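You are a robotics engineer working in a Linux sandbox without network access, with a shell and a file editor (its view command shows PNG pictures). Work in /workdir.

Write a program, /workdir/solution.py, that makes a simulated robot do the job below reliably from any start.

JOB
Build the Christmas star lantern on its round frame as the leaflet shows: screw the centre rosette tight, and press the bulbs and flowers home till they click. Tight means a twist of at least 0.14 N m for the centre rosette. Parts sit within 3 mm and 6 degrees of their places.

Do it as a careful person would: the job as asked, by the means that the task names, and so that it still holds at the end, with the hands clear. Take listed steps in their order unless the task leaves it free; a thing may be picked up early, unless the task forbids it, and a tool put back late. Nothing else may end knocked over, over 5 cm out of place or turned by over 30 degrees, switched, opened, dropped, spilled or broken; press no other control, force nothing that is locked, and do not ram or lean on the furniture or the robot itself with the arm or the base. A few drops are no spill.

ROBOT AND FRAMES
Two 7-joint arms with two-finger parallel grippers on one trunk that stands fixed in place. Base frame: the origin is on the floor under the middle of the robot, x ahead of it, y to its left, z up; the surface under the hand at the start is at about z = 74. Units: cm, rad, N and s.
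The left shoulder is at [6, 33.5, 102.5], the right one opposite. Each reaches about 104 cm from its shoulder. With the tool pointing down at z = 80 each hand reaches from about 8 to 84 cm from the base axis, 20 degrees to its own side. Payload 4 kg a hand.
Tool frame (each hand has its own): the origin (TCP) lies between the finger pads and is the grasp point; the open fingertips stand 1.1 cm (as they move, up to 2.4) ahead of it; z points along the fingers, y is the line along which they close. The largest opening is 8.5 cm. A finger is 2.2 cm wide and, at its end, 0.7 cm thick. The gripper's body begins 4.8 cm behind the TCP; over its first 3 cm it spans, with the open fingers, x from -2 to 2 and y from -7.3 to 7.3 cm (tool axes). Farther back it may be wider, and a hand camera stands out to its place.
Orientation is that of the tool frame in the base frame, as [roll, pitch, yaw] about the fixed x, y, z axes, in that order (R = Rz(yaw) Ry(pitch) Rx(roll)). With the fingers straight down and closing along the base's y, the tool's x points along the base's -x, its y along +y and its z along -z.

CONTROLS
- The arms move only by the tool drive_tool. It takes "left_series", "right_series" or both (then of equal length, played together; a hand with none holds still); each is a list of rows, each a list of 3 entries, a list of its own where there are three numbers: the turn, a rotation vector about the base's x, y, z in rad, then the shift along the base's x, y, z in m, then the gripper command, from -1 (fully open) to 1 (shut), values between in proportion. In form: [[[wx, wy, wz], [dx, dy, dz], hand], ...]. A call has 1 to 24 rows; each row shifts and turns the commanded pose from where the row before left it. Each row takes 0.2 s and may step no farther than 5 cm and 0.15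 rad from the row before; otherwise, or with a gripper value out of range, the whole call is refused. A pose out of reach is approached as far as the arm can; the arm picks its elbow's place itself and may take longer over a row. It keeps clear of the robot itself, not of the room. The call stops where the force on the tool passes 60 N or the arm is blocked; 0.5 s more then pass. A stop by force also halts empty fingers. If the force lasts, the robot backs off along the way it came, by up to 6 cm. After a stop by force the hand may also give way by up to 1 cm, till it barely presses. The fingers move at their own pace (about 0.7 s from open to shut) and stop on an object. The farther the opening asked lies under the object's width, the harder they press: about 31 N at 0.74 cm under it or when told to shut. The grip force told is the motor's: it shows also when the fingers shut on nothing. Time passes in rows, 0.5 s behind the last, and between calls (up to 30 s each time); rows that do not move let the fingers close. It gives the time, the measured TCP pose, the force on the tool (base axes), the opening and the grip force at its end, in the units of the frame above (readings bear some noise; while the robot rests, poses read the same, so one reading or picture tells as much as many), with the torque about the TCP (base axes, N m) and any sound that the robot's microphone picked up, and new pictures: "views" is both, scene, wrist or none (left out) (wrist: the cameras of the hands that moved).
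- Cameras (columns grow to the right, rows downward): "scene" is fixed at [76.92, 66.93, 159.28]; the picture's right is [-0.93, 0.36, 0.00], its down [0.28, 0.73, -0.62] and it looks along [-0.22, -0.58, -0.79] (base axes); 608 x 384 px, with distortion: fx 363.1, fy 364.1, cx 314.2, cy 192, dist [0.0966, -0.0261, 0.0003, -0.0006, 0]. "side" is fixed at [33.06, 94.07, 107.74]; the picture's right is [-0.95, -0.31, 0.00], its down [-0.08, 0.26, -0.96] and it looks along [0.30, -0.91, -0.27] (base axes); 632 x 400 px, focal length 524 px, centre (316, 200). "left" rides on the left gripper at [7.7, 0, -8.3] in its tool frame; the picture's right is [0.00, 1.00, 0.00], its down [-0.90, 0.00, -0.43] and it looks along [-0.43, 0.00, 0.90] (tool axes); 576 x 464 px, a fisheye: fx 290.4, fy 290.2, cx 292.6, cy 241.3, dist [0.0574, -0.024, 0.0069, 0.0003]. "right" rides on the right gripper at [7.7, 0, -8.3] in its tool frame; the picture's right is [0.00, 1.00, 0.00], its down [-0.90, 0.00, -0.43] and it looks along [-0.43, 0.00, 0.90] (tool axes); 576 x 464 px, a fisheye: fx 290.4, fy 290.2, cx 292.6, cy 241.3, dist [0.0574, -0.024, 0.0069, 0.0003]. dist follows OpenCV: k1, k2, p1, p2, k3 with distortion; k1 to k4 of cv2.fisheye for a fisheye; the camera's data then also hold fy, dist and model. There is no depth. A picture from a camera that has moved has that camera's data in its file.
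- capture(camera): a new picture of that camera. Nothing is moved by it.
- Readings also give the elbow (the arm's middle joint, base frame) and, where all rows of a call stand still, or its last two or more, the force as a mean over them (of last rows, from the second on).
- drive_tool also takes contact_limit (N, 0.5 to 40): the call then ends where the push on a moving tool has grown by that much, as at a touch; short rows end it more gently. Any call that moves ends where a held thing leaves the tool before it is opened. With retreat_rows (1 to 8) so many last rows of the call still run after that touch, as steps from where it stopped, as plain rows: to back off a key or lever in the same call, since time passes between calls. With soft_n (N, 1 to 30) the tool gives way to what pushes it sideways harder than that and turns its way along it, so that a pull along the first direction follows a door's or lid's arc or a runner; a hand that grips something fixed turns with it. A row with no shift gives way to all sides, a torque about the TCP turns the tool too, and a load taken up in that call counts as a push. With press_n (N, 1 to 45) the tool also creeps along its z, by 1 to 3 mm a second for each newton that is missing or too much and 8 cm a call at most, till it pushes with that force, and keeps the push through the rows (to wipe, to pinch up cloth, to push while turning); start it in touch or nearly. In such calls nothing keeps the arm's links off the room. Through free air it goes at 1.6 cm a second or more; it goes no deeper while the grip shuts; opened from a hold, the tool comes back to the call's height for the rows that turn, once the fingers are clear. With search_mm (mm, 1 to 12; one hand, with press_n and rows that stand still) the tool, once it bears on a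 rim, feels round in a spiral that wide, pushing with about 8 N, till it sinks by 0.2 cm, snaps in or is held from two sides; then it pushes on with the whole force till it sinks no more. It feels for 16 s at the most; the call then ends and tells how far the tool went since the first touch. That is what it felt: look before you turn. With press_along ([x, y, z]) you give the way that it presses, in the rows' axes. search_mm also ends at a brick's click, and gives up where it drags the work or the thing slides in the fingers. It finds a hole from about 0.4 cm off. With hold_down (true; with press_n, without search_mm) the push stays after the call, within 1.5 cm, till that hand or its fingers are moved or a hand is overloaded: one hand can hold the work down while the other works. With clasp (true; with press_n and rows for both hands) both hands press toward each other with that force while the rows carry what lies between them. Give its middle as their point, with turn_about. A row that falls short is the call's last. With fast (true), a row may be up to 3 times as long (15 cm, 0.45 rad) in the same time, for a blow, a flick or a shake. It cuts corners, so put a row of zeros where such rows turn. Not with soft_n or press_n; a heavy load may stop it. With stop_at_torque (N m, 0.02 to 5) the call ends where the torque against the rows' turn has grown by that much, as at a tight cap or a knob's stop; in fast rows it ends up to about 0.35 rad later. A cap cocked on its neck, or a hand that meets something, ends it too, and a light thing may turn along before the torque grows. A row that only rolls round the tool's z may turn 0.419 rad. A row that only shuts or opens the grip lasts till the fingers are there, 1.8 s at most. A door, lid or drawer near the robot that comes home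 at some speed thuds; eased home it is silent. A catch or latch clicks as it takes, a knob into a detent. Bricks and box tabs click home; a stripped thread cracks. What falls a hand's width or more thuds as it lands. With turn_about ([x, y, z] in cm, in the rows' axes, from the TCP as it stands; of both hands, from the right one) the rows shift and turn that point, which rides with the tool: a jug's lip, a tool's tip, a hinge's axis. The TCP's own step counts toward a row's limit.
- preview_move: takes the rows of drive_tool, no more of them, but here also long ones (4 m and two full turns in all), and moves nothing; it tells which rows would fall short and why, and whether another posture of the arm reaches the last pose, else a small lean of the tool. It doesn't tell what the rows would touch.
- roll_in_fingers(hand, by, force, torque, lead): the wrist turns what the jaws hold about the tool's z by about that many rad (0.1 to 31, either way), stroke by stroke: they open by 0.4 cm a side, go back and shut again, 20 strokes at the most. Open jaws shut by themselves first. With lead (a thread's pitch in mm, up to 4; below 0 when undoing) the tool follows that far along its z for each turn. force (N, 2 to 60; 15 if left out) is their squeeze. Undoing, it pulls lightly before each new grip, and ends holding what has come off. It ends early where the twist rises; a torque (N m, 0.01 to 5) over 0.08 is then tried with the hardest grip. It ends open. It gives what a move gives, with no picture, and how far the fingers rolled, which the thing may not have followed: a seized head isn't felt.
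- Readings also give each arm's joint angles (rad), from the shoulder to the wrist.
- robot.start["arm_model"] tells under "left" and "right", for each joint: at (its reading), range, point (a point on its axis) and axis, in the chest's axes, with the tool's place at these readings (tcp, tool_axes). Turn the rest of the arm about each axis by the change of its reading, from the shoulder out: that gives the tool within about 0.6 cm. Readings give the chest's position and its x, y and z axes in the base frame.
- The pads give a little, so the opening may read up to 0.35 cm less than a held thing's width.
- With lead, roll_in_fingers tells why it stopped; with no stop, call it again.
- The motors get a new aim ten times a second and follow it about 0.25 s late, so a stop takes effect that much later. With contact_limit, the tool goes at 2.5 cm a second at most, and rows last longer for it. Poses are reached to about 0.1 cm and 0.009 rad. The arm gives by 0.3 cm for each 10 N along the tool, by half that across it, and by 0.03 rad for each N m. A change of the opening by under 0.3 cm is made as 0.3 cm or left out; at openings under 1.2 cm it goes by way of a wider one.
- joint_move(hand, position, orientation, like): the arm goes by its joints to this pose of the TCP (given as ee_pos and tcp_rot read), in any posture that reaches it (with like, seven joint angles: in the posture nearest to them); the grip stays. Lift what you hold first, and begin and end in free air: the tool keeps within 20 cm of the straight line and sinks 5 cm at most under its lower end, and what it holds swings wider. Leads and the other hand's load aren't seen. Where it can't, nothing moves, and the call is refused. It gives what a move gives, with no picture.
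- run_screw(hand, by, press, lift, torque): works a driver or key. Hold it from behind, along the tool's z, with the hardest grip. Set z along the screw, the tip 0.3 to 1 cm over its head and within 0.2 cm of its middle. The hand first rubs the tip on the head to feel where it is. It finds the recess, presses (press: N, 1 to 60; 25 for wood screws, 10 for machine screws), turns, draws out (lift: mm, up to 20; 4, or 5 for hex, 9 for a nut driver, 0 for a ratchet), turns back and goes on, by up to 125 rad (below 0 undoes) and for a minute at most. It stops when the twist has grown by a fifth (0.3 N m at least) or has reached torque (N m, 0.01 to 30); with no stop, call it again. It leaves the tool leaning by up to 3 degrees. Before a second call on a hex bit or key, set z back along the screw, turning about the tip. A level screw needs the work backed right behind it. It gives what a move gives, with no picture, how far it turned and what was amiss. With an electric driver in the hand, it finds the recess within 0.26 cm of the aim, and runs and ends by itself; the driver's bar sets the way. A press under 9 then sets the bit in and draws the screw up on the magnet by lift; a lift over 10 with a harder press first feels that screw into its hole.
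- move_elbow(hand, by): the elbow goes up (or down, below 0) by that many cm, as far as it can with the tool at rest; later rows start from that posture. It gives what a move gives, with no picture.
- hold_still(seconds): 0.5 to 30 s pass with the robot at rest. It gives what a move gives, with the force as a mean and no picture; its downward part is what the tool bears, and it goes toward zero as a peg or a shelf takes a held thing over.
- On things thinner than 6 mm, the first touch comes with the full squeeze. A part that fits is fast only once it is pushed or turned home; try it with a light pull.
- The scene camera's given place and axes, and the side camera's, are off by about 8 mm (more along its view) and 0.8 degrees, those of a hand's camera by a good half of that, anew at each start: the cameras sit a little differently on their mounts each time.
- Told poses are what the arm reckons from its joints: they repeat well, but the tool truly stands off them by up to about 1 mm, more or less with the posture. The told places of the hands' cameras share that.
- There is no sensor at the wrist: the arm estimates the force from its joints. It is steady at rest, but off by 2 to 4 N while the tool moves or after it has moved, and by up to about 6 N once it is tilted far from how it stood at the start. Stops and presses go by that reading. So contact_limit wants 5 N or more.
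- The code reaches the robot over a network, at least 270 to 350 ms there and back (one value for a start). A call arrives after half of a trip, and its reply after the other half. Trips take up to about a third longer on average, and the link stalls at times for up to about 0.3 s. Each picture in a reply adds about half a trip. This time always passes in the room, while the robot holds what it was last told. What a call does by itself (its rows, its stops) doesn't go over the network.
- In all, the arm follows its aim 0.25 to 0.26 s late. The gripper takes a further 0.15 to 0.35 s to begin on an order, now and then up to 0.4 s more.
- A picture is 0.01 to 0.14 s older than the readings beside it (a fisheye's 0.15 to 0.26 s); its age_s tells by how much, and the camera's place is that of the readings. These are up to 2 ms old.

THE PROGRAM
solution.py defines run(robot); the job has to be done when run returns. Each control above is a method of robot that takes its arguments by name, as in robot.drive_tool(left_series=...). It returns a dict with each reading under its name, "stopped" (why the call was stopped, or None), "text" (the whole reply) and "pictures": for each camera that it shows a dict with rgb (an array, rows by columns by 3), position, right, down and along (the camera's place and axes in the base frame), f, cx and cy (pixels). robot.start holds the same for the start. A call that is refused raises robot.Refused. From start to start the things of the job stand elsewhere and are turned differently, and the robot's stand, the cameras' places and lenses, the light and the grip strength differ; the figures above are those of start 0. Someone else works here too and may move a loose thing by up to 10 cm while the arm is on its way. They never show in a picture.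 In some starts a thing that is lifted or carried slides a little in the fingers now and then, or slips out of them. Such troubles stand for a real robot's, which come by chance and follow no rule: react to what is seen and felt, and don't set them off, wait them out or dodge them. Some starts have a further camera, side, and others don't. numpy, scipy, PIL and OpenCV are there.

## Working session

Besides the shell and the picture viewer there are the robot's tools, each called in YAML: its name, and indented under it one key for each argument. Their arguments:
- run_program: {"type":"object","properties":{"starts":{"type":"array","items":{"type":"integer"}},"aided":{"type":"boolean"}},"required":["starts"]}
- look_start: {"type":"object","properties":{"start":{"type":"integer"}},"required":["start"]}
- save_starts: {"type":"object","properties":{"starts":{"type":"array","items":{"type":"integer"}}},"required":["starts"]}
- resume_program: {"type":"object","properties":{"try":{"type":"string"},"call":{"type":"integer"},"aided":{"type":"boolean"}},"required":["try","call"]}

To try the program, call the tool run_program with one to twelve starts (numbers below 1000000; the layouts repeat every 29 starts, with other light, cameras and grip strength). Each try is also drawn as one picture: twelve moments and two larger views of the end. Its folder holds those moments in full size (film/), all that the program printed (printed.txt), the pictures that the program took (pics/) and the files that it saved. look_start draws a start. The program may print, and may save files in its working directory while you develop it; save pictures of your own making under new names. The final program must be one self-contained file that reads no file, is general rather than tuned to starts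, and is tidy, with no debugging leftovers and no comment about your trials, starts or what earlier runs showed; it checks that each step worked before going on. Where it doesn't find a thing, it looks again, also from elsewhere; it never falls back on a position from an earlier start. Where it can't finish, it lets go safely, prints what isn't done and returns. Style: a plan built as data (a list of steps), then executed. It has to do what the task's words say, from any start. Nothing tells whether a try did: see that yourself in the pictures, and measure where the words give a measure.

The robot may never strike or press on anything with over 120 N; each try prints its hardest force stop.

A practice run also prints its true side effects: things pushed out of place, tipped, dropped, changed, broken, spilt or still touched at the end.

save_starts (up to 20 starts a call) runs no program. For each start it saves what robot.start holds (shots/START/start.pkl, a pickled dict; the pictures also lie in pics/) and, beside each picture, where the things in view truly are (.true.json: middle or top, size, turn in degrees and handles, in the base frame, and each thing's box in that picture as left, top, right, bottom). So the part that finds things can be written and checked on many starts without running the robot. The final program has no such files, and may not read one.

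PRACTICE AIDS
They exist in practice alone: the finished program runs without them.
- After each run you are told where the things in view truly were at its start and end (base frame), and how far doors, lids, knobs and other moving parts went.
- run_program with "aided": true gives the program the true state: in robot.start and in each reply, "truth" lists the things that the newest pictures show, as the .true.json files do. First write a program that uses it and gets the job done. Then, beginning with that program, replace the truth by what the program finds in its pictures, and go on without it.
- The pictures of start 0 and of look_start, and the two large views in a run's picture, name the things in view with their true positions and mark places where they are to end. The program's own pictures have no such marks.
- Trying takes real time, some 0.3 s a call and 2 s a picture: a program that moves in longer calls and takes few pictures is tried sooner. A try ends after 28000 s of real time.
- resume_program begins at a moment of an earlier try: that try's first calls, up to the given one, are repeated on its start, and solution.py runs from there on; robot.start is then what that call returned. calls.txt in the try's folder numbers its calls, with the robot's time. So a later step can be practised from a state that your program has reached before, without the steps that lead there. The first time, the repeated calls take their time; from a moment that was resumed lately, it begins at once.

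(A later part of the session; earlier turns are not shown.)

```bash
cd /workdir; ls; ls dev; wc -l dev/p*.py; cat dev/build.sh dev/sum.sh dev/exp.sh; cat dev/p1_vision.py
```

```text
__pycache__
dev
pics
runs
shots
solution.py
start0
ba.py
ba2.py
base.py
build.sh
cal0.npy
cal1.npy
cam.py
crop.py
e1.py
e2.py
e3.py
e4.py
e5.py
e6.py
e7.py
e8.py
e9.py
exp.sh
m1.png
m2.png
mont.py
p1_vision.py
p2_things.py
p3_arms.py
p4_job.py
p9_debug.py
shape.py
sum.sh
t_mask.py
t_spot.py
truth.py
xhelp.py
  295 dev/p1_vision.py
  144 dev/p2_things.py
  247 dev/p3_arms.py
  381 dev/p4_job.py
   62 dev/p9_debug.py
 1129 total
#!/bin/sh
cd /workdir; cat dev/p1_vision.py dev/p2_things.py dev/p3_arms.py dev/p4_job.py dev/p9_debug.py > solution.py; python -m py_compile solution.py && wc -l solution.py
#!/bin/sh
# short digest of the runs with the given number
for d in /workdir/runs/$1_*; do echo "== $d"; grep -v '^  \|done:' $d/log.txt | cut -c1-200; grep 'heard' $d/log.txt | grep -v snap | cut -c1-150; tail -1 $d/log.txt | cut -c1-100; done
#!/bin/sh
cd /workdir; cat dev/p1_vision.py dev/p2_things.py dev/p3_arms.py dev/xhelp.py dev/$1.py > solution.py
"""Builds the star lantern: five points, the centre rosette, five flowers and five bulbs.

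Lengths are in cm and angles in degrees. A pose is a 4 x 4 matrix in the base frame. Every part
has its origin in the middle of its foot, on the axis of the hole or stem that it is fitted by.
"""
from dataclasses import dataclass, field, replace

import cv2
import numpy as np
from scipy import ndimage
from scipy.optimize import least_squares
from scipy.spatial.transform import Rotation

# ---------------------------------------------------------------- geometry

UP = np.array([0.0, 0.0, 1.0])


def toward(angle):
    """Level unit vector(s) at an angle from the base's x."""
    a = np.radians(angle)
    return np.stack([np.cos(a), np.sin(a), np.zeros_like(a)], -1)


def bearing(v):
    return float(np.degrees(np.arctan2(v[1], v[0])))


def wrap(angle, period=360.0):
    return (angle + period / 2) % period - period / 2


def pose(place=(0, 0, 0), yaw=0.0, pitch=0.0):
    T = np.eye(4)
    T[:3, :3] = Rotation.from_euler("yz", [pitch, yaw], degrees=True).as_matrix()
    T[:3, 3] = place
    return T


def nudged(T, change):
    """T, shifted by change[:3] and turned about its origin by the rotation vector change[3:]."""
    T = T.copy()
    T[:3, :3] = Rotation.from_rotvec(change[3:], degrees=True).as_matrix() @ T[:3, :3]
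    T[:3, 3] += change[:3]
    return T


def shifted(T, shift):
    return nudged(T, np.r_[shift, 0, 0, 0])


def carry(T, points):
    return np.asarray(points, float) @ T[:3, :3].T + T[:3, 3]


def yaw_of(T):
    return bearing(T[:3, 0])


def lean_of(T):
    return float(np.degrees(np.arccos(np.clip(T[2, 2], -1, 1))))


def apart(A, B):
    """Level distance between two poses."""
    return float(np.linalg.norm(A[:2, 3] - B[:2, 3]))


def circle(radius, z, x=0.0, n=24):
    return radius * toward(np.arange(n) * 360 / n) + [x, 0, z]


def lathe(*profile):
    """Points on a body of revolution, given as (radius, height) pairs."""
    return np.vstack([circle(radius, z) for radius, z in profile])


def mirrored(z, *half):
    """Polygon that is symmetric about x, from the corners of its left half."""
    corners = list(half) + [(x, -y) for x, y in half[::-1] if y]
    return np.array([(x, y, z) for x, y in corners], float)


def petals(count, outer, tip, z):
    """Scalloped outline with a round petal of radius tip on the x axis."""
    arc = tip * toward(np.linspace(-60, 60, 7)) + [outer - tip, 0, z]
    return np.vstack([carry(pose(yaw=360 * k / count), arc) for k in range(count)])


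def spaced(corners, step):
    """Evenly spaced points along a closed line, and the line's direction at each."""
    loop = np.vstack([corners, corners[:1]])
    run = np.r_[0, np.cumsum(np.linalg.norm(np.diff(loop, axis=0), axis=1))]
    n = max(12, int(run[-1] / step))
    at = (np.arange(n) + 0.5) * run[-1] / n

    def point(s):
        return np.stack([np.interp(s % run[-1], run, loop[:, k]) for k in range(3)], -1)

    along = point(at + 0.05) - point(at - 0.05)
    return point(at), along / np.linalg.norm(along, axis=1, keepdims=True)


# ---------------------------------------------------------------- pictures

# Weights on red, green and blue that are high inside a patch and fall off across its edge.
YELLOW = (1.0, 0.0, -1.0)
RED = (1.0, -1.0, 0.0)
GREEN = (-1.0, 1.0, 0.0)
PALE = (0.0, 0.5, 0.5)
DARK = (-0.33, -0.34, -0.33)


@dataclass
class Patch:
    """A coloured patch of a thing: a flat outline, or the silhouette of a convex solid."""
    points: np.ndarray
    colour: tuple
    solid: bool = False
    step: float = 0.2

    def moved(self, T):
        return replace(self, points=carry(T, self.points))


class View:
    """A hand camera's picture, with the camera's place corrected for how it sits on its mount."""

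    def __init__(self, picture, mount):
        self.picture = picture
        self.rgb = cv2.GaussianBlur(np.asarray(picture["rgb"], np.float32), (0, 0), 0.7)
        self.focal = np.array([picture["f"], picture["fy"]])
        self.centre = np.array([picture["cx"], picture["cy"]])
        self.clear = np.ones(self.rgb.shape[:2], np.uint8)
        self.set_mount(mount)

    def set_mount(self, mount):
        told = np.array([self.picture[k] for k in ("right", "down", "along")], float).T
        self.eye = self.picture["position"] + told @ mount[:3]
        self.axes = told @ Rotation.from_rotvec(mount[3:], degrees=True).as_matrix()

    def project(self, points):
        d = (points - self.eye) @ self.axes
        radius = np.hypot(d[..., 0], d[..., 1]) + 1e-9
        angle = np.minimum(np.arctan2(radius, d[..., 2]), 1.6)
        bent = angle * np.polyval([*self.picture["dist"][::-1], 1.0], angle ** 2)
        return d[..., :2] * (bent / radius)[..., None] * self.focal + self.centre

    def hide(self, solid):
        """Marks what a convex solid covers as not to be used."""
        hull = cv2.convexHull(self.project(solid).astype(np.int32))
        cv2.fillConvexPoly(self.clear, hull, 0)

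    def sample(self, pixels):
        """Colours at a grid of pixels, and whether each shows the scene."""
        u, v = pixels.astype(np.float32).transpose(2, 0, 1)
        seen = cv2.remap(self.clear, u, v, cv2.INTER_NEAREST) > 0
        seen &= np.linalg.norm((pixels - self.centre) / self.focal, axis=-1) < 1.08
        return cv2.remap(self.rgb, u, v, cv2.INTER_LINEAR), seen

    def from_above(self, centre, half, cell):
        """The level plane through centre as a map: its points, their colours, which are seen."""
        steps = np.arange(-half, half + cell / 2, cell)
        points = np.stack(np.broadcast_arrays(steps[:, None], steps[None, :], 0.0), -1) + centre
        return (points, *self.sample(self.project(points)))

    def outline(self, patch):
        """Points along a patch's edge as seen from here, and the outward normals in the picture."""
        corners = patch.points
        if patch.solid:
            rays = corners - self.eye
            ahead = rays.mean(0) / np.linalg.norm(rays.mean(0))
            across = np.linalg.svd(ahead[None])[2][1:]
            flat = rays @ across.T / (rays @ ahead)[:, None]
            corners = corners[cv2.convexHull(flat.astype(np.float32), returnPoints=False)[:, 0]]
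        points, along = spaced(corners, patch.step)
        pixels = self.project(points)
        normals = (self.project(points + 0.02 * along) - pixels)[:, ::-1] * [1, -1]
        normals /= np.linalg.norm(normals, axis=1, keepdims=True) + 1e-9
        return points, normals * np.sign(np.sum((pixels - pixels.mean(0)) * normals))


class Edges:
    """How strongly a view shows the expected edge at and beside each point of some patches."""

    def __init__(self, view, patches, reach):
        outlines = [view.outline(patch) for patch in patches]
        self.view = view
        self.points = np.vstack([points for points, _ in outlines])
        self.normals = np.vstack([normals for _, normals in outlines])
        self.owner = np.repeat(np.arange(len(patches)), [len(points) for points, _ in outlines])
        self.pixels = view.project(self.points)
        self.offsets = np.arange(-reach, reach + 0.25, 0.5)
        wider = np.arange(-reach - 1, reach + 1.25, 0.5)
        rgb, seen = view.sample(self.pixels[:, None] + wider[:, None] * self.normals[:, None])
        colours = np.array([patch.colour for patch in patches])[self.owner]
        level = np.einsum("nkc,nc->nk", rgb, colours)
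        light = ndimage.uniform_filter1d(rgb.max(2), 17, axis=1, mode="nearest")[:, 2:-2] + 20
        self.strength = (level[:, :-4] - level[:, 4:]) / light * (seen[:, :-4] & seen[:, 4:])
        self.seen = seen[:, len(wider) // 2]

    def nearest(self, spread):
        """Offset of the best edge near each point, in pixels, and its weight from 0 to 1."""
        s = self.strength
        peak = np.zeros(s.shape, bool)
        peak[:, 1:-1] = (s[:, 1:-1] >= s[:, :-2]) & (s[:, 1:-1] > s[:, 2:])
        best = np.argmax(peak * s * np.exp(-0.5 * (self.offsets / spread) ** 2), axis=1)
        rows, k = np.arange(len(s)), np.clip(best, 1, s.shape[1] - 2)
        left, top, right = s[rows, k - 1], s[rows, k], s[rows, k + 1]
        fine = np.clip(0.25 * (right - left) / np.maximum(2 * top - left - right, 1e-6), -0.25, 0.25)
        return self.offsets[k] + fine, np.clip((top - 0.03) / 0.08, 0, 1) * peak[rows, best]

    def slopes(self, origin):
        """How far each point moves along its normal for each of the six changes of a pose."""
        arms = self.points - origin
        moves = [np.broadcast_to(axis, arms.shape) for axis in np.eye(3)]
        moves += [np.radians(np.cross(axis, arms)) for axis in np.eye(3)]
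        return np.stack([np.sum((self.view.project(self.points + 0.01 * move) - self.pixels)
                                * self.normals, 1) / 0.01 for move in moves], 1)

    def votes(self, shifts):
        """Mean edge strength for each row of shifts along the normals."""
        k = np.clip(np.rint((shifts - self.offsets[0]) * 2).astype(int), 0, len(self.offsets) - 1)
        return np.clip(self.strength, -0.05, 0.2)[np.arange(len(self.points)), k].mean(1)


@dataclass
class Match:
    """A pose fitted to pictures, and how well the last of them bears it out."""
    pose: np.ndarray
    support: float  # share of the outline in view that lies on an edge
    seen: float  # share of the outline that is in view
    shares: np.ndarray  # for each patch, the share of its outline that lies on an edge
    marks: tuple  # the points that lie on an edge (thing's axes), the edge's pixels and normals


def glance(view, patches, T):
    """A quick, rough score for a thing lying near the pose T."""
    edges = Edges(view, [patch.moved(T) for patch in patches], 3)
    return np.clip(edges.strength.max(1), 0, 0.25).mean()


def fit(views, patches, guess, slack, search=0.0, twist=0.0):
    """Fits a thing's patches to one or more views.

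    slack says how far each of the six pose values may be expected to stray from the guess;
    search (cm) and twist (degrees) span a level search in the last view that is made first.
    """
    T = guess
    if search:
        scale = views[-1].focal[0] / np.linalg.norm(T[:3, 3] - views[-1].eye)
        edges = Edges(views[-1], [p.moved(T) for p in patches], np.ceil(1.5 * search * scale) + 6)
        steps = np.linspace(-search, search, 2 * int(np.clip(search * scale / 1.5, 2, 10)) + 1)
        turns = np.linspace(-twist, twist, 2 * int(np.ceil(twist / 2)) + 1)
        changes = np.stack(np.meshgrid(steps, steps, 0, 0, 0, turns), -1).reshape(-1, 6)
        T = nudged(T, changes[np.argmax(edges.votes(changes @ edges.slopes(T[:3, 3]).T))])
    prior = np.diag(np.r_[1 / np.maximum(slack, 1e-4), 2.0] ** 2)
    for spread in (5.0, 3.5, 2.5, 2.0, 2.0):
        placed = [patch.moved(T) for patch in patches]
        edges = [Edges(view, placed, np.ceil(2 * spread)) for view in views]
        offset, weight = np.hstack([e.nearest(spread) for e in edges])
        # A seventh value lets all edges swell or shrink together, as blur and glare make them.
        slopes = np.c_[np.vstack([e.slopes(T[:3, 3]) for e in edges]), np.ones(len(offset))]
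        turned = Rotation.from_matrix(T[:3, :3] @ guess[:3, :3].T).as_rotvec(degrees=True)
        strayed = np.r_[T[:3, 3] - guess[:3, 3], turned, 0]
        change = np.zeros(7)
        for _ in range(4):
            w = 0.25 * weight / (1 + ((offset - slopes @ change) / (0.4 * spread)) ** 2)
            change = np.linalg.solve(slopes.T @ (slopes * w[:, None]) + prior,
                                     slopes.T @ (w * offset) - prior @ strayed)
        before, T = T, nudged(T, change[:6])
    last, n = edges[-1], len(edges[-1].points)
    on = ((weight > 0.3) & (np.abs(offset - slopes @ change) < 1.3))[-n:]
    marks = (carry(np.linalg.inv(before), last.points[on]),
             (last.pixels + offset[-n:, None] * last.normals)[on], last.normals[on])
    return Match(T, on.sum() / max(last.seen.sum(), 1), last.seen.mean(),
                 np.bincount(last.owner, on) / np.bincount(last.owner), marks)


def ring_mean(values, seen, inner, outer, cell):
    """For each cell of a map, the mean over a ring around it and the share of the ring in view."""
    n = int(np.ceil(outer / cell))
    radius = cell * np.hypot(*np.mgrid[-n:n + 1, -n:n + 1])
    ring = ((radius >= inner) & (radius <= outer)).astype(np.float32)
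    total, share = (cv2.filter2D(np.float32(v), -1, ring / ring.sum(), borderType=cv2.BORDER_CONSTANT)
                    for v in (values * seen, seen))
    return total / np.maximum(share, 1e-3), share


def peaks(points, score, least, gap, most):
    """The points of a map at the highest peaks of a score; gap is in cells."""
    rows, columns = np.nonzero((score == ndimage.maximum_filter(score, 2 * gap + 1)) & (score > least))
    best = np.argsort(-score[rows, columns])[:most]
    return points[rows[best], columns[best]]
```

```bash
cd /workdir; cat dev/p2_things.py
```

```text
# ---------------------------------------------------------------- the lantern kit

FRAME_HEIGHT = 1.4  # the frame's face above the table
FRAME_RADIUS = 14.8
TRAY_HEIGHT = 0.6
SOCKET_RING, PIN_RING, PEG_RING = 6.6, 10.2, 10.8


@dataclass(eq=False)
class Kind:
    """What one kind of part looks like, how it is held and where it goes on the frame."""
    name: str
    hand: str
    patches: list  # the first is the round heart by which the part is spotted
    heart: tuple  # its radius and height
    body: np.ndarray  # convex hull
    period: float  # the turn after which it looks the same; 0 if it is round
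    stands: float  # its foot above the table, where it is laid out
    width: float  # between the pads
    waist: tuple  # the point that the fingers' middle line passes through
    low: float  # the fingers' lowest corner above its foot
    turns: np.ndarray  # headings of the tool, from its x, with which the pads lie well
    tilts: tuple  # leans of the tool with which it may be held, the best first
    ring: float  # its seats: distance from the frame's middle, first bearing, height of the foot
    first: float
    seat: float
    post: float  # its foot above the seat when it just meets the post or socket
    travel: float  # what is left of that once it has slid on freely
    clicks: bool = False
    carried: float = 6.0  # its foot above the table, to pass over all that is there by then

    def place(self, slot):
        """Its pose on the frame, in the frame's axes."""
        angle = self.first + 72.0 * slot
        return pose(self.ring * toward(angle) + self.seat * UP, angle)


POINT_OUTLINE = ((7.3, 0.27), (-2.2, 2.92), (-4.92, 0.97))
BULB_GLASS = Patch(lathe((0.75, 2.1), (0.97, 2.7), (1.0, 3.1), (0.8, 3.8), (0.35, 4.5)), YELLOW, True, 0.15)

POINT = Kind(
    "star point", "left",
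    [Patch(circle(0.78, 1.6), DARK, step=0.15),
     Patch(circle(0.32, 1.6, PIN_RING - SOCKET_RING), DARK, step=0.15),
     Patch(mirrored(1.6, (3.11, 0), (-1.77, 1.73), (-3.93, 0)), PALE, step=0.25),
     Patch(mirrored(1.6, (7.21, 0.18), (-2.18, 2.78), (-4.83, 0.88)), RED, step=0.4)],
    heart=(0.8, 1.6), body=np.vstack([mirrored(z, *POINT_OUTLINE) for z in (0, 1.6)]), period=360,
    stands=TRAY_HEIGHT, width=4.7, waist=(1.1, 0, 1.0), low=0.35, turns=np.array([0, 180]),
    tilts=(15, 22, 30, 5),
    ring=SOCKET_RING, first=0, seat=0.0, post=1.6, travel=0.0)
ROSETTE = Kind(
    "centre rosette", "right",
    [Patch(circle(1.13, 2.02), RED, step=0.12), Patch(petals(10, 2.65, 0.7, 2.0), YELLOW)],
    heart=(1.13, 2.0), body=lathe((2.7, 0), (2.7, 2.1)), period=36,
    stands=TRAY_HEIGHT, width=5.3, waist=(0, 0, 1.3), low=0.4, turns=np.arange(0, 360, 18),
    tilts=(20, 27, 34),
    ring=0.0, first=0, seat=1.6, post=1.2, travel=0.4)
FLOWER = Kind(
    "flower", "right",
    [Patch(circle(0.95, 1.56), YELLOW, step=0.12), Patch(petals(8, 2.1, 0.65, 1.55), GREEN)],
    heart=(0.95, 1.55), body=lathe((2.2, 0), (2.2, 1.7)), period=45,
    stands=TRAY_HEIGHT, width=4.3, waist=(0, 0, 1.0), low=0.35, turns=np.arange(0, 360, 22.5),
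    tilts=(22, 28, 34, 40),
    ring=PEG_RING, first=36, seat=0.0, post=0.75, travel=0.15, clicks=True)
BULB = Kind(
    "bulb", "right", [BULB_GLASS],
    heart=(1.0, 3.1), body=lathe((0.3, 0), (0.9, 1.0), (1.05, 3.1), (0.4, 4.5)), period=0,
    stands=TRAY_HEIGHT + 0.2, width=2.0, waist=(0, 0, 2.7), low=1.4, turns=np.arange(0, 360, 15),
    tilts=(20, 27, 34),
    ring=SOCKET_RING, first=0, seat=0.6, post=1.0, travel=0.15, clicks=True, carried=7.3)
KINDS = (POINT, ROSETTE, FLOWER, BULB)

BOSS = Patch(lathe((1.17, 0), (1.17, 1.4)), YELLOW, True)
PIN = Patch(lathe((0.25, 0), (0.25, 0.72), (0.1, 0.92)) + [PIN_RING - SOCKET_RING, 0, 0], YELLOW, True, 0.15)
PEG = Patch(lathe((0.35, 0), (0.35, 0.55), (0.3, 0.6)), YELLOW, True, 0.15)
SOCKET = Patch(circle(0.43, 1.5), DARK, step=0.12)


def frame_patches(fitted):
    """What there is to see of the frame, given the (kind, slot) pairs that are on it."""
    patches = [replace(ROSETTE.patches[0].moved(ROSETTE.place(0)), step=0.4)
               if (ROSETTE, 0) in fitted else BOSS]
    for slot in range(5):
        arm = replace(POINT.patches[2], step=0.7) if (POINT, slot) in fitted else PIN
        gap = replace(FLOWER.patches[0], step=0.3) if (FLOWER, slot) in fitted else PEG
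        patches += [arm.moved(POINT.place(slot)), gap.moved(FLOWER.place(slot))]
        if (BULB, slot) not in fitted:
            patches.append(SOCKET.moved(POINT.place(slot)))
    return patches


def frame_solids(fitted):
    """Convex pieces of all that stands on the frame, in its axes."""
    solids = [BOSS.points, lathe((0.3, 0), (0.3, 2.8))]
    for slot in range(5):
        solids += [carry(POINT.place(slot), PIN.points), carry(FLOWER.place(slot), PEG.points),
                   carry(POINT.place(slot), lathe((0.75, 0), (0.75, 1.6)))]
    return solids + [carry(kind.place(slot), kind.body) for kind, slot in fitted]


def spot_frame(view, table, fitted, about=0.0):
    """Looks for the frame anywhere in a view: first its pale disc, then what stands on it."""
    cell = 0.4
    below = np.r_[view.eye[:2] + 25 * view.axes[:2, 2], table + FRAME_HEIGHT]
    points, rgb, seen = view.from_above(below, 48, cell)
    pale = np.minimum(rgb[..., 2] / (rgb[..., 0] + 10), 1.0)
    inside, share = ring_mean(pale, seen, FRAME_RADIUS - 2.5, FRAME_RADIUS - 0.5, cell)
    outside, _ = ring_mean(pale, seen, FRAME_RADIUS + 0.3, FRAME_RADIUS + 2.3, cell)
    patches = frame_patches(fitted)
    for centre in peaks(points, (inside - outside) * share, 0.04, 10, 3):
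        yaws = sorted(about + np.arange(-36, 36, 3.0), key=lambda a: -glance(view, patches, pose(centre, a)))
        match = max((fit([view], patches, pose(centre, yaw), [2, 2, 1.5, 0, 0, 5], 1.5, 3) for yaw in yaws[:4]),
                    key=lambda m: m.support)
        if match.support > 0.6 and match.seen > 0.4:
            return match
    return None


def convincing(kind, match):
    """Whether a match is surely a part of this kind."""
    return match.seen > 0.6 and (match.support > (0.7 if kind is BULB else 0.58) or match.shares[0] > 0.85)


def spot_parts(view, kind, table):
    """The poses of all upright parts of a kind that a view shows."""
    cell, (radius, height) = 0.15, kind.heart
    below = np.r_[view.eye[:2] + 20 * view.axes[:2, 2], table + kind.stands + height]
    points, rgb, seen = view.from_above(below, 26, cell)
    level = rgb @ kind.patches[0].colour
    inside, share = ring_mean(level, seen, 0, radius - 0.15, cell)
    outside, _ = ring_mean(level, seen, radius + 0.15, radius + 0.6, cell)
    light, _ = ring_mean(rgb.max(2), seen, 0, radius + 0.6, cell)
    found = []
    for heart in peaks(points, (inside - outside) / (light + 20) * (share > 0.9), 0.15, 8, 14):
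        foot = heart - height * UP
        yaws = np.arange(0, kind.period or 1, min(9, kind.period / 5) or 1)
        yaw = max(yaws, key=lambda a: glance(view, kind.patches, pose(foot, a)))
        slack = [1, 1, 0.1 if kind is BULB else 0.5, 0, 0, 8 if kind.period else 0]
        match = fit([view], kind.patches, pose(foot, yaw), slack, 0.3, 4 if kind.period else 0)
        if convincing(kind, match) and match.shares[-1] > 0.5 and all(apart(match.pose, T) > 1.5 for T in found):
            found.append(match.pose)
    return found
```

```bash
cd /workdir; cat dev/p3_arms.py
```

```text
# ---------------------------------------------------------------- the arms

SHOULDER = np.array([6.0, 33.5, 0.0])  # the left one, from the chest
UPPER_ARM, FOREARM, WRIST = 42.0, 31.5, 31.0  # the last is from the wrist to the TCP
REACH = 70.5  # how far the wrist goes from the shoulder with some room to spare
CAMERA = np.array([7.7, 0.0, -8.3])
GAZE = np.array([-0.27, 0.0, 0.963])  # the middle of what the fingers leave free of the picture
WIDEST = 8.5
SAG = 5.0  # how far the tool may sink in a move by the joints
FLIP = np.diag([1.0, -1.0, -1.0])


class Setback(Exception):
    """Something did not work out; the step may be tried again."""


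class Slip(Setback):
    """The held part has left the fingers."""


def tool_pose(place, heading, tilt, roll=0.0):
    """The camera is on the side of the heading, and the fingers lean that way by the tilt."""
    T = pose(place)
    T[:3, :3] = Rotation.from_euler("xyz", [roll, -tilt, heading], degrees=True).as_matrix() @ FLIP
    return T


def tool_angles(T):
    return Rotation.from_matrix(T[:3, :3] @ FLIP).as_euler("xyz", degrees=True)[::-1] * [1, -1, 1]


def change_from(A, B):
    """The change by which A is nudged to B."""
    return np.r_[B[:3, 3] - A[:3, 3], Rotation.from_matrix(B[:3, :3] @ A[:3, :3].T).as_rotvec(degrees=True)]


def close(A, B, distance, angle):
    change = change_from(A, B)
    return np.linalg.norm(change[:3]) < distance and np.linalg.norm(change[3:]) < angle


def box(xs, ys, zs):
    return np.stack(np.meshgrid(xs, ys, zs), -1).reshape(-1, 3)


def fingertips(opening):
    """How far the fingertips stand ahead of the TCP; they swing on links as they close."""
    return 5.715 * np.sqrt(1 - ((opening - 1) / 11.43) ** 2) - 3.213


def finger_solids(opening):
    """Convex pieces of the fingers and their links, in the tool's axes."""
    half, tip = opening / 2, fingertips(opening)
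    pad = np.vstack([box([-1.15, 1.15], [half, half + 0.8], tip),
                     box([-1.2, 1.2], [half, half + 1.5], tip - 4.0)])
    link = np.vstack([box([-1.4, 1.4], [half, half + 2.7], tip - 4.0), box([-1.9, 1.9], [0.8, 7.3], -7.5)])
    palm = box([-2, 2], [0, 3], [-5.6, -7.5])
    return [solid * [1, side, 1] for solid in (pad, link, palm) for side in (1, -1)]


class Hand:
    """One arm with its gripper and camera."""

    def __init__(self, robot, side):
        self.robot, self.side = robot, side
        self.outward = 1 if side == "left" else -1
        self.shoulder = robot.start["chest position"] + SHOULDER * [1, self.outward, 1]
        self.mount = np.zeros(6)
        self.kind = None  # of the part that it holds
        self.held = None  # that part's pose in the tool's axes
        self.clicked = False
        self.parked = False
        self.read(robot.start)
        self.aim = self.tool
        self.asked = self.opening

    def read(self, reply):
        self.reply = reply
        self.tool = pose(reply[f"{self.side}_ee_pos"])
        self.tool[:3, :3] = Rotation.from_euler("xyz", reply[f"{self.side}_tcp_rot"]).as_matrix()
        self.opening = reply[f"{self.side}_gripper_width"]
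        self.clicked |= any(sound in reply.get("text", "") for sound in ("snap", "click"))

    @property
    def part(self):
        """Where the held part is."""
        return self.tool @ self.held

    def facing(self, place):
        """The heading from the shoulder to a place."""
        return bearing(place - self.shoulder)

    def angles(self, T, wound=0.0):
        """Heading, tilt and roll, with the heading counted within the wrist's one turn of travel."""
        near = self.facing(T[:3, 3]) + wound
        heading, tilt, roll = tool_angles(T)
        return np.array([near + wrap(heading - near), tilt, roll])

    def posture(self, T):
        """Rough joint angles for a pose with the elbow up, and how far the wrist is from the shoulder."""
        wrist = T[:3, 3] - WRIST * T[:3, 2] - self.shoulder
        stretch = np.linalg.norm(wrist)
        rise, at_shoulder, at_wrist = np.degrees([np.arcsin(wrist[2] / stretch), *(
            np.arccos(np.clip((stretch ** 2 + a ** 2 - b ** 2) / (2 * stretch * a), -1, 1))
            for a, b in ((UPPER_ARM, FOREARM), (FOREARM, UPPER_ARM)))])
        lean = np.degrees(np.arcsin(T[:3, 2] @ toward(bearing(wrist))))
        turn = wrap(tool_angles(T)[0] - bearing(wrist))
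        return np.array([-self.outward * bearing(wrist), 90 - rise - at_shoulder, 0, at_shoulder + at_wrist,
                         0, 90 + rise - at_wrist - lean, -self.outward * turn]), stretch

    def effort(self, T):
        """How awkward a pose is: far off, much turned, or with the wrist straight; infinite out of reach."""
        joints, stretch = self.posture(T)
        if stretch > REACH or abs(joints[6]) > 155 or joints[5] > 105:
            return np.inf
        return (max(stretch - 66, 0) / 4) ** 2 + (joints[6] / 80) ** 2 + (max(15 - joints[5], 0) / 25) ** 2

    def lookout(self, spot, distance, turn=0.0, roll=0.0):
        """A pose from which the camera looks about straight down on a spot; None if out of reach."""
        poses = [tool_pose(spot, self.facing(spot) + turn, tilt, roll) for tilt in (20, 25, 15, 30, 10, 35, 40, 50)]
        poses = [shifted(T, -T[:3, :3] @ (CAMERA + distance * GAZE)) for T in poses]
        efforts = [self.effort(T) + 0.05 * rank for rank, T in enumerate(poses)]
        return poses[np.argmin(efforts)] if np.isfinite(min(efforts)) else None

    def view(self, picture):
        view = View(picture, self.mount)
        for solid in finger_solids(self.opening):
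            view.hide(carry(self.tool, solid))
        return view

    def look(self):
        return self.view(self.robot.capture(camera=self.side)["pictures"][self.side])

    def rows(self, moves):
        command = float(np.clip(1 - 2 * self.asked / WIDEST, -1, 1))
        return [[turn.tolist(), shift.tolist(), command] for turn, shift in moves]

    def take_in(self, reply):
        """Reads the reply to a move, and checks that a held part is still there."""
        self.read(reply)
        self.parked = False
        if reply["stopped"]:
            self.aim = self.tool
        if self.kind and ("left the tool" in (reply["stopped"] or "") or self.opening < 0.4 * self.kind.width):
            raise Slip(f"the {self.kind.name} slipped from the fingers")

    def drive(self, moves, **options):
        """Plays (turn, shift) rows; tells whether they all ran."""
        rows = self.rows(moves)
        for first in range(0, len(rows), 24):
            self.take_in(self.robot.drive_tool(**{f"{self.side}_series": rows[first:first + 24]}, **options))
            if self.reply["stopped"]:
                return False
        return True

    def rest(self, rows, **options):
        return self.drive([(np.zeros(3), np.zeros(3))] * rows, **options)

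    def path(self, goals, step):
        """Rows that lead through some poses and then stand still."""
        joints = np.degrees(self.reply[f"{self.side}_joint angles"])
        here, angles, moves = self.aim, self.angles(self.aim, -self.outward * (joints[4] + joints[6])), []
        for goal in goals:
            start, shift, turn = here[:3, 3], goal[:3, 3] - here[:3, 3], self.angles(goal) - angles
            n = int(np.ceil(max(np.linalg.norm(shift) / step, np.abs(turn).sum() / 8) - 1e-6))
            for share in np.linspace(0, 1, n + 1)[1:]:
                there = tool_pose(start + share * shift, *(angles + share * turn))
                change = change_from(here, there)
                moves.append((np.radians(change[3:]), change[:3] / 100))
                here = there
            angles = angles + turn
        return moves + [(np.zeros(3), np.zeros(3))]

    def arrive(self, goal):
        """Checks that a move got there. The arm lags its aim a little, so the aim is only drawn toward it."""
        if self.reply["stopped"] or not close(self.tool, goal, 0.6, 3):
            self.aim = self.tool
            raise Setback(f"the {self.side} arm fell short ({self.reply['stopped'] or 'out of reach'})")
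        self.aim = nudged(goal, 0.5 * change_from(goal, self.tool))

    def go(self, *goals):
        """Moves through free air, in straight lines."""
        self.drive(self.path(goals, 4.0))
        self.arrive(goals[-1])

    def swing(self, goal, height):
        """Goes to a pose by the joints, at least so high; this also puts the arm into a fresh posture."""
        start, end = (shifted(T, max(height - T[2, 3], 0) * UP) for T in (self.aim, goal))
        if start[2, 3] > self.aim[2, 3] + 0.5:
            self.go(start)
        try:
            self.take_in(self.robot.joint_move(
                hand=self.side, position=end[:3, 3].tolist(), like=np.radians(self.posture(end)[0]).tolist(),
                orientation=Rotation.from_matrix(end[:3, :3]).as_euler("xyz").tolist()))
        except self.robot.Refused:
            self.go(end)
        self.arrive(end)
        if end[2, 3] > goal[2, 3]:
            self.go(goal)

    def travel(self, goal, height):
        """Goes across to a pose at least so high: in straight lines, unless the posture is in the way."""
        way = [shifted(T, max(height - T[2, 3], 0) * UP) for T in (self.aim, goal)] + [goal]
        rows = self.rows(self.path(way, 4.0))
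        if len(rows) > 24 or "fall short" in self.robot.preview_move(**{f"{self.side}_series": rows})["text"]:
            self.swing(goal, height + SAG)
        else:
            self.go(*way)

    def rise(self, by):
        """Goes straight up. After a press the arm's aim lies deeper than the tool, so it is taken anew."""
        self.drive(self.path([shifted(self.aim, by * UP)], 3.0))
        self.aim = self.tool

    def feel(self, goal, step=0.4):
        """Moves slowly to a pose or till it touches something; tells whether it got there."""
        if self.drive(self.path([goal], step), contact_limit=8):
            self.aim = goal
        return not self.reply["stopped"]

    def press(self, force, **options):
        """Pushes straight down."""
        self.rest(8, press_n=force, press_along=[0, 0, -1], **options)
        self.aim = self.tool

    def roll(self, torque, pitch):
        """Screws by up to a turn, stroke by stroke; tells whether the twist rose to the torque."""
        self.take_in(self.robot.roll_in_fingers(hand=self.side, by=2 * np.pi, force=15, torque=torque, lead=pitch))
        self.aim, self.asked = self.tool, self.opening
        return "twist" in (self.reply["stopped"] or "")

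    def twist(self, torque, force):
        """Turns slowly clockwise while it pushes down; tells whether that met the torque."""
        self.drive([(np.radians(-1.5) * UP, np.zeros(3))] * 24, press_n=force, stop_at_torque=torque)
        self.aim = self.tool
        return "torque" in (self.reply["stopped"] or "")

    def open(self, opening):
        self.kind = self.held = None
        self.asked = min(opening, WIDEST)
        self.rest(3)

    def shut(self):
        self.asked = 0.0
        self.rest(3)
```

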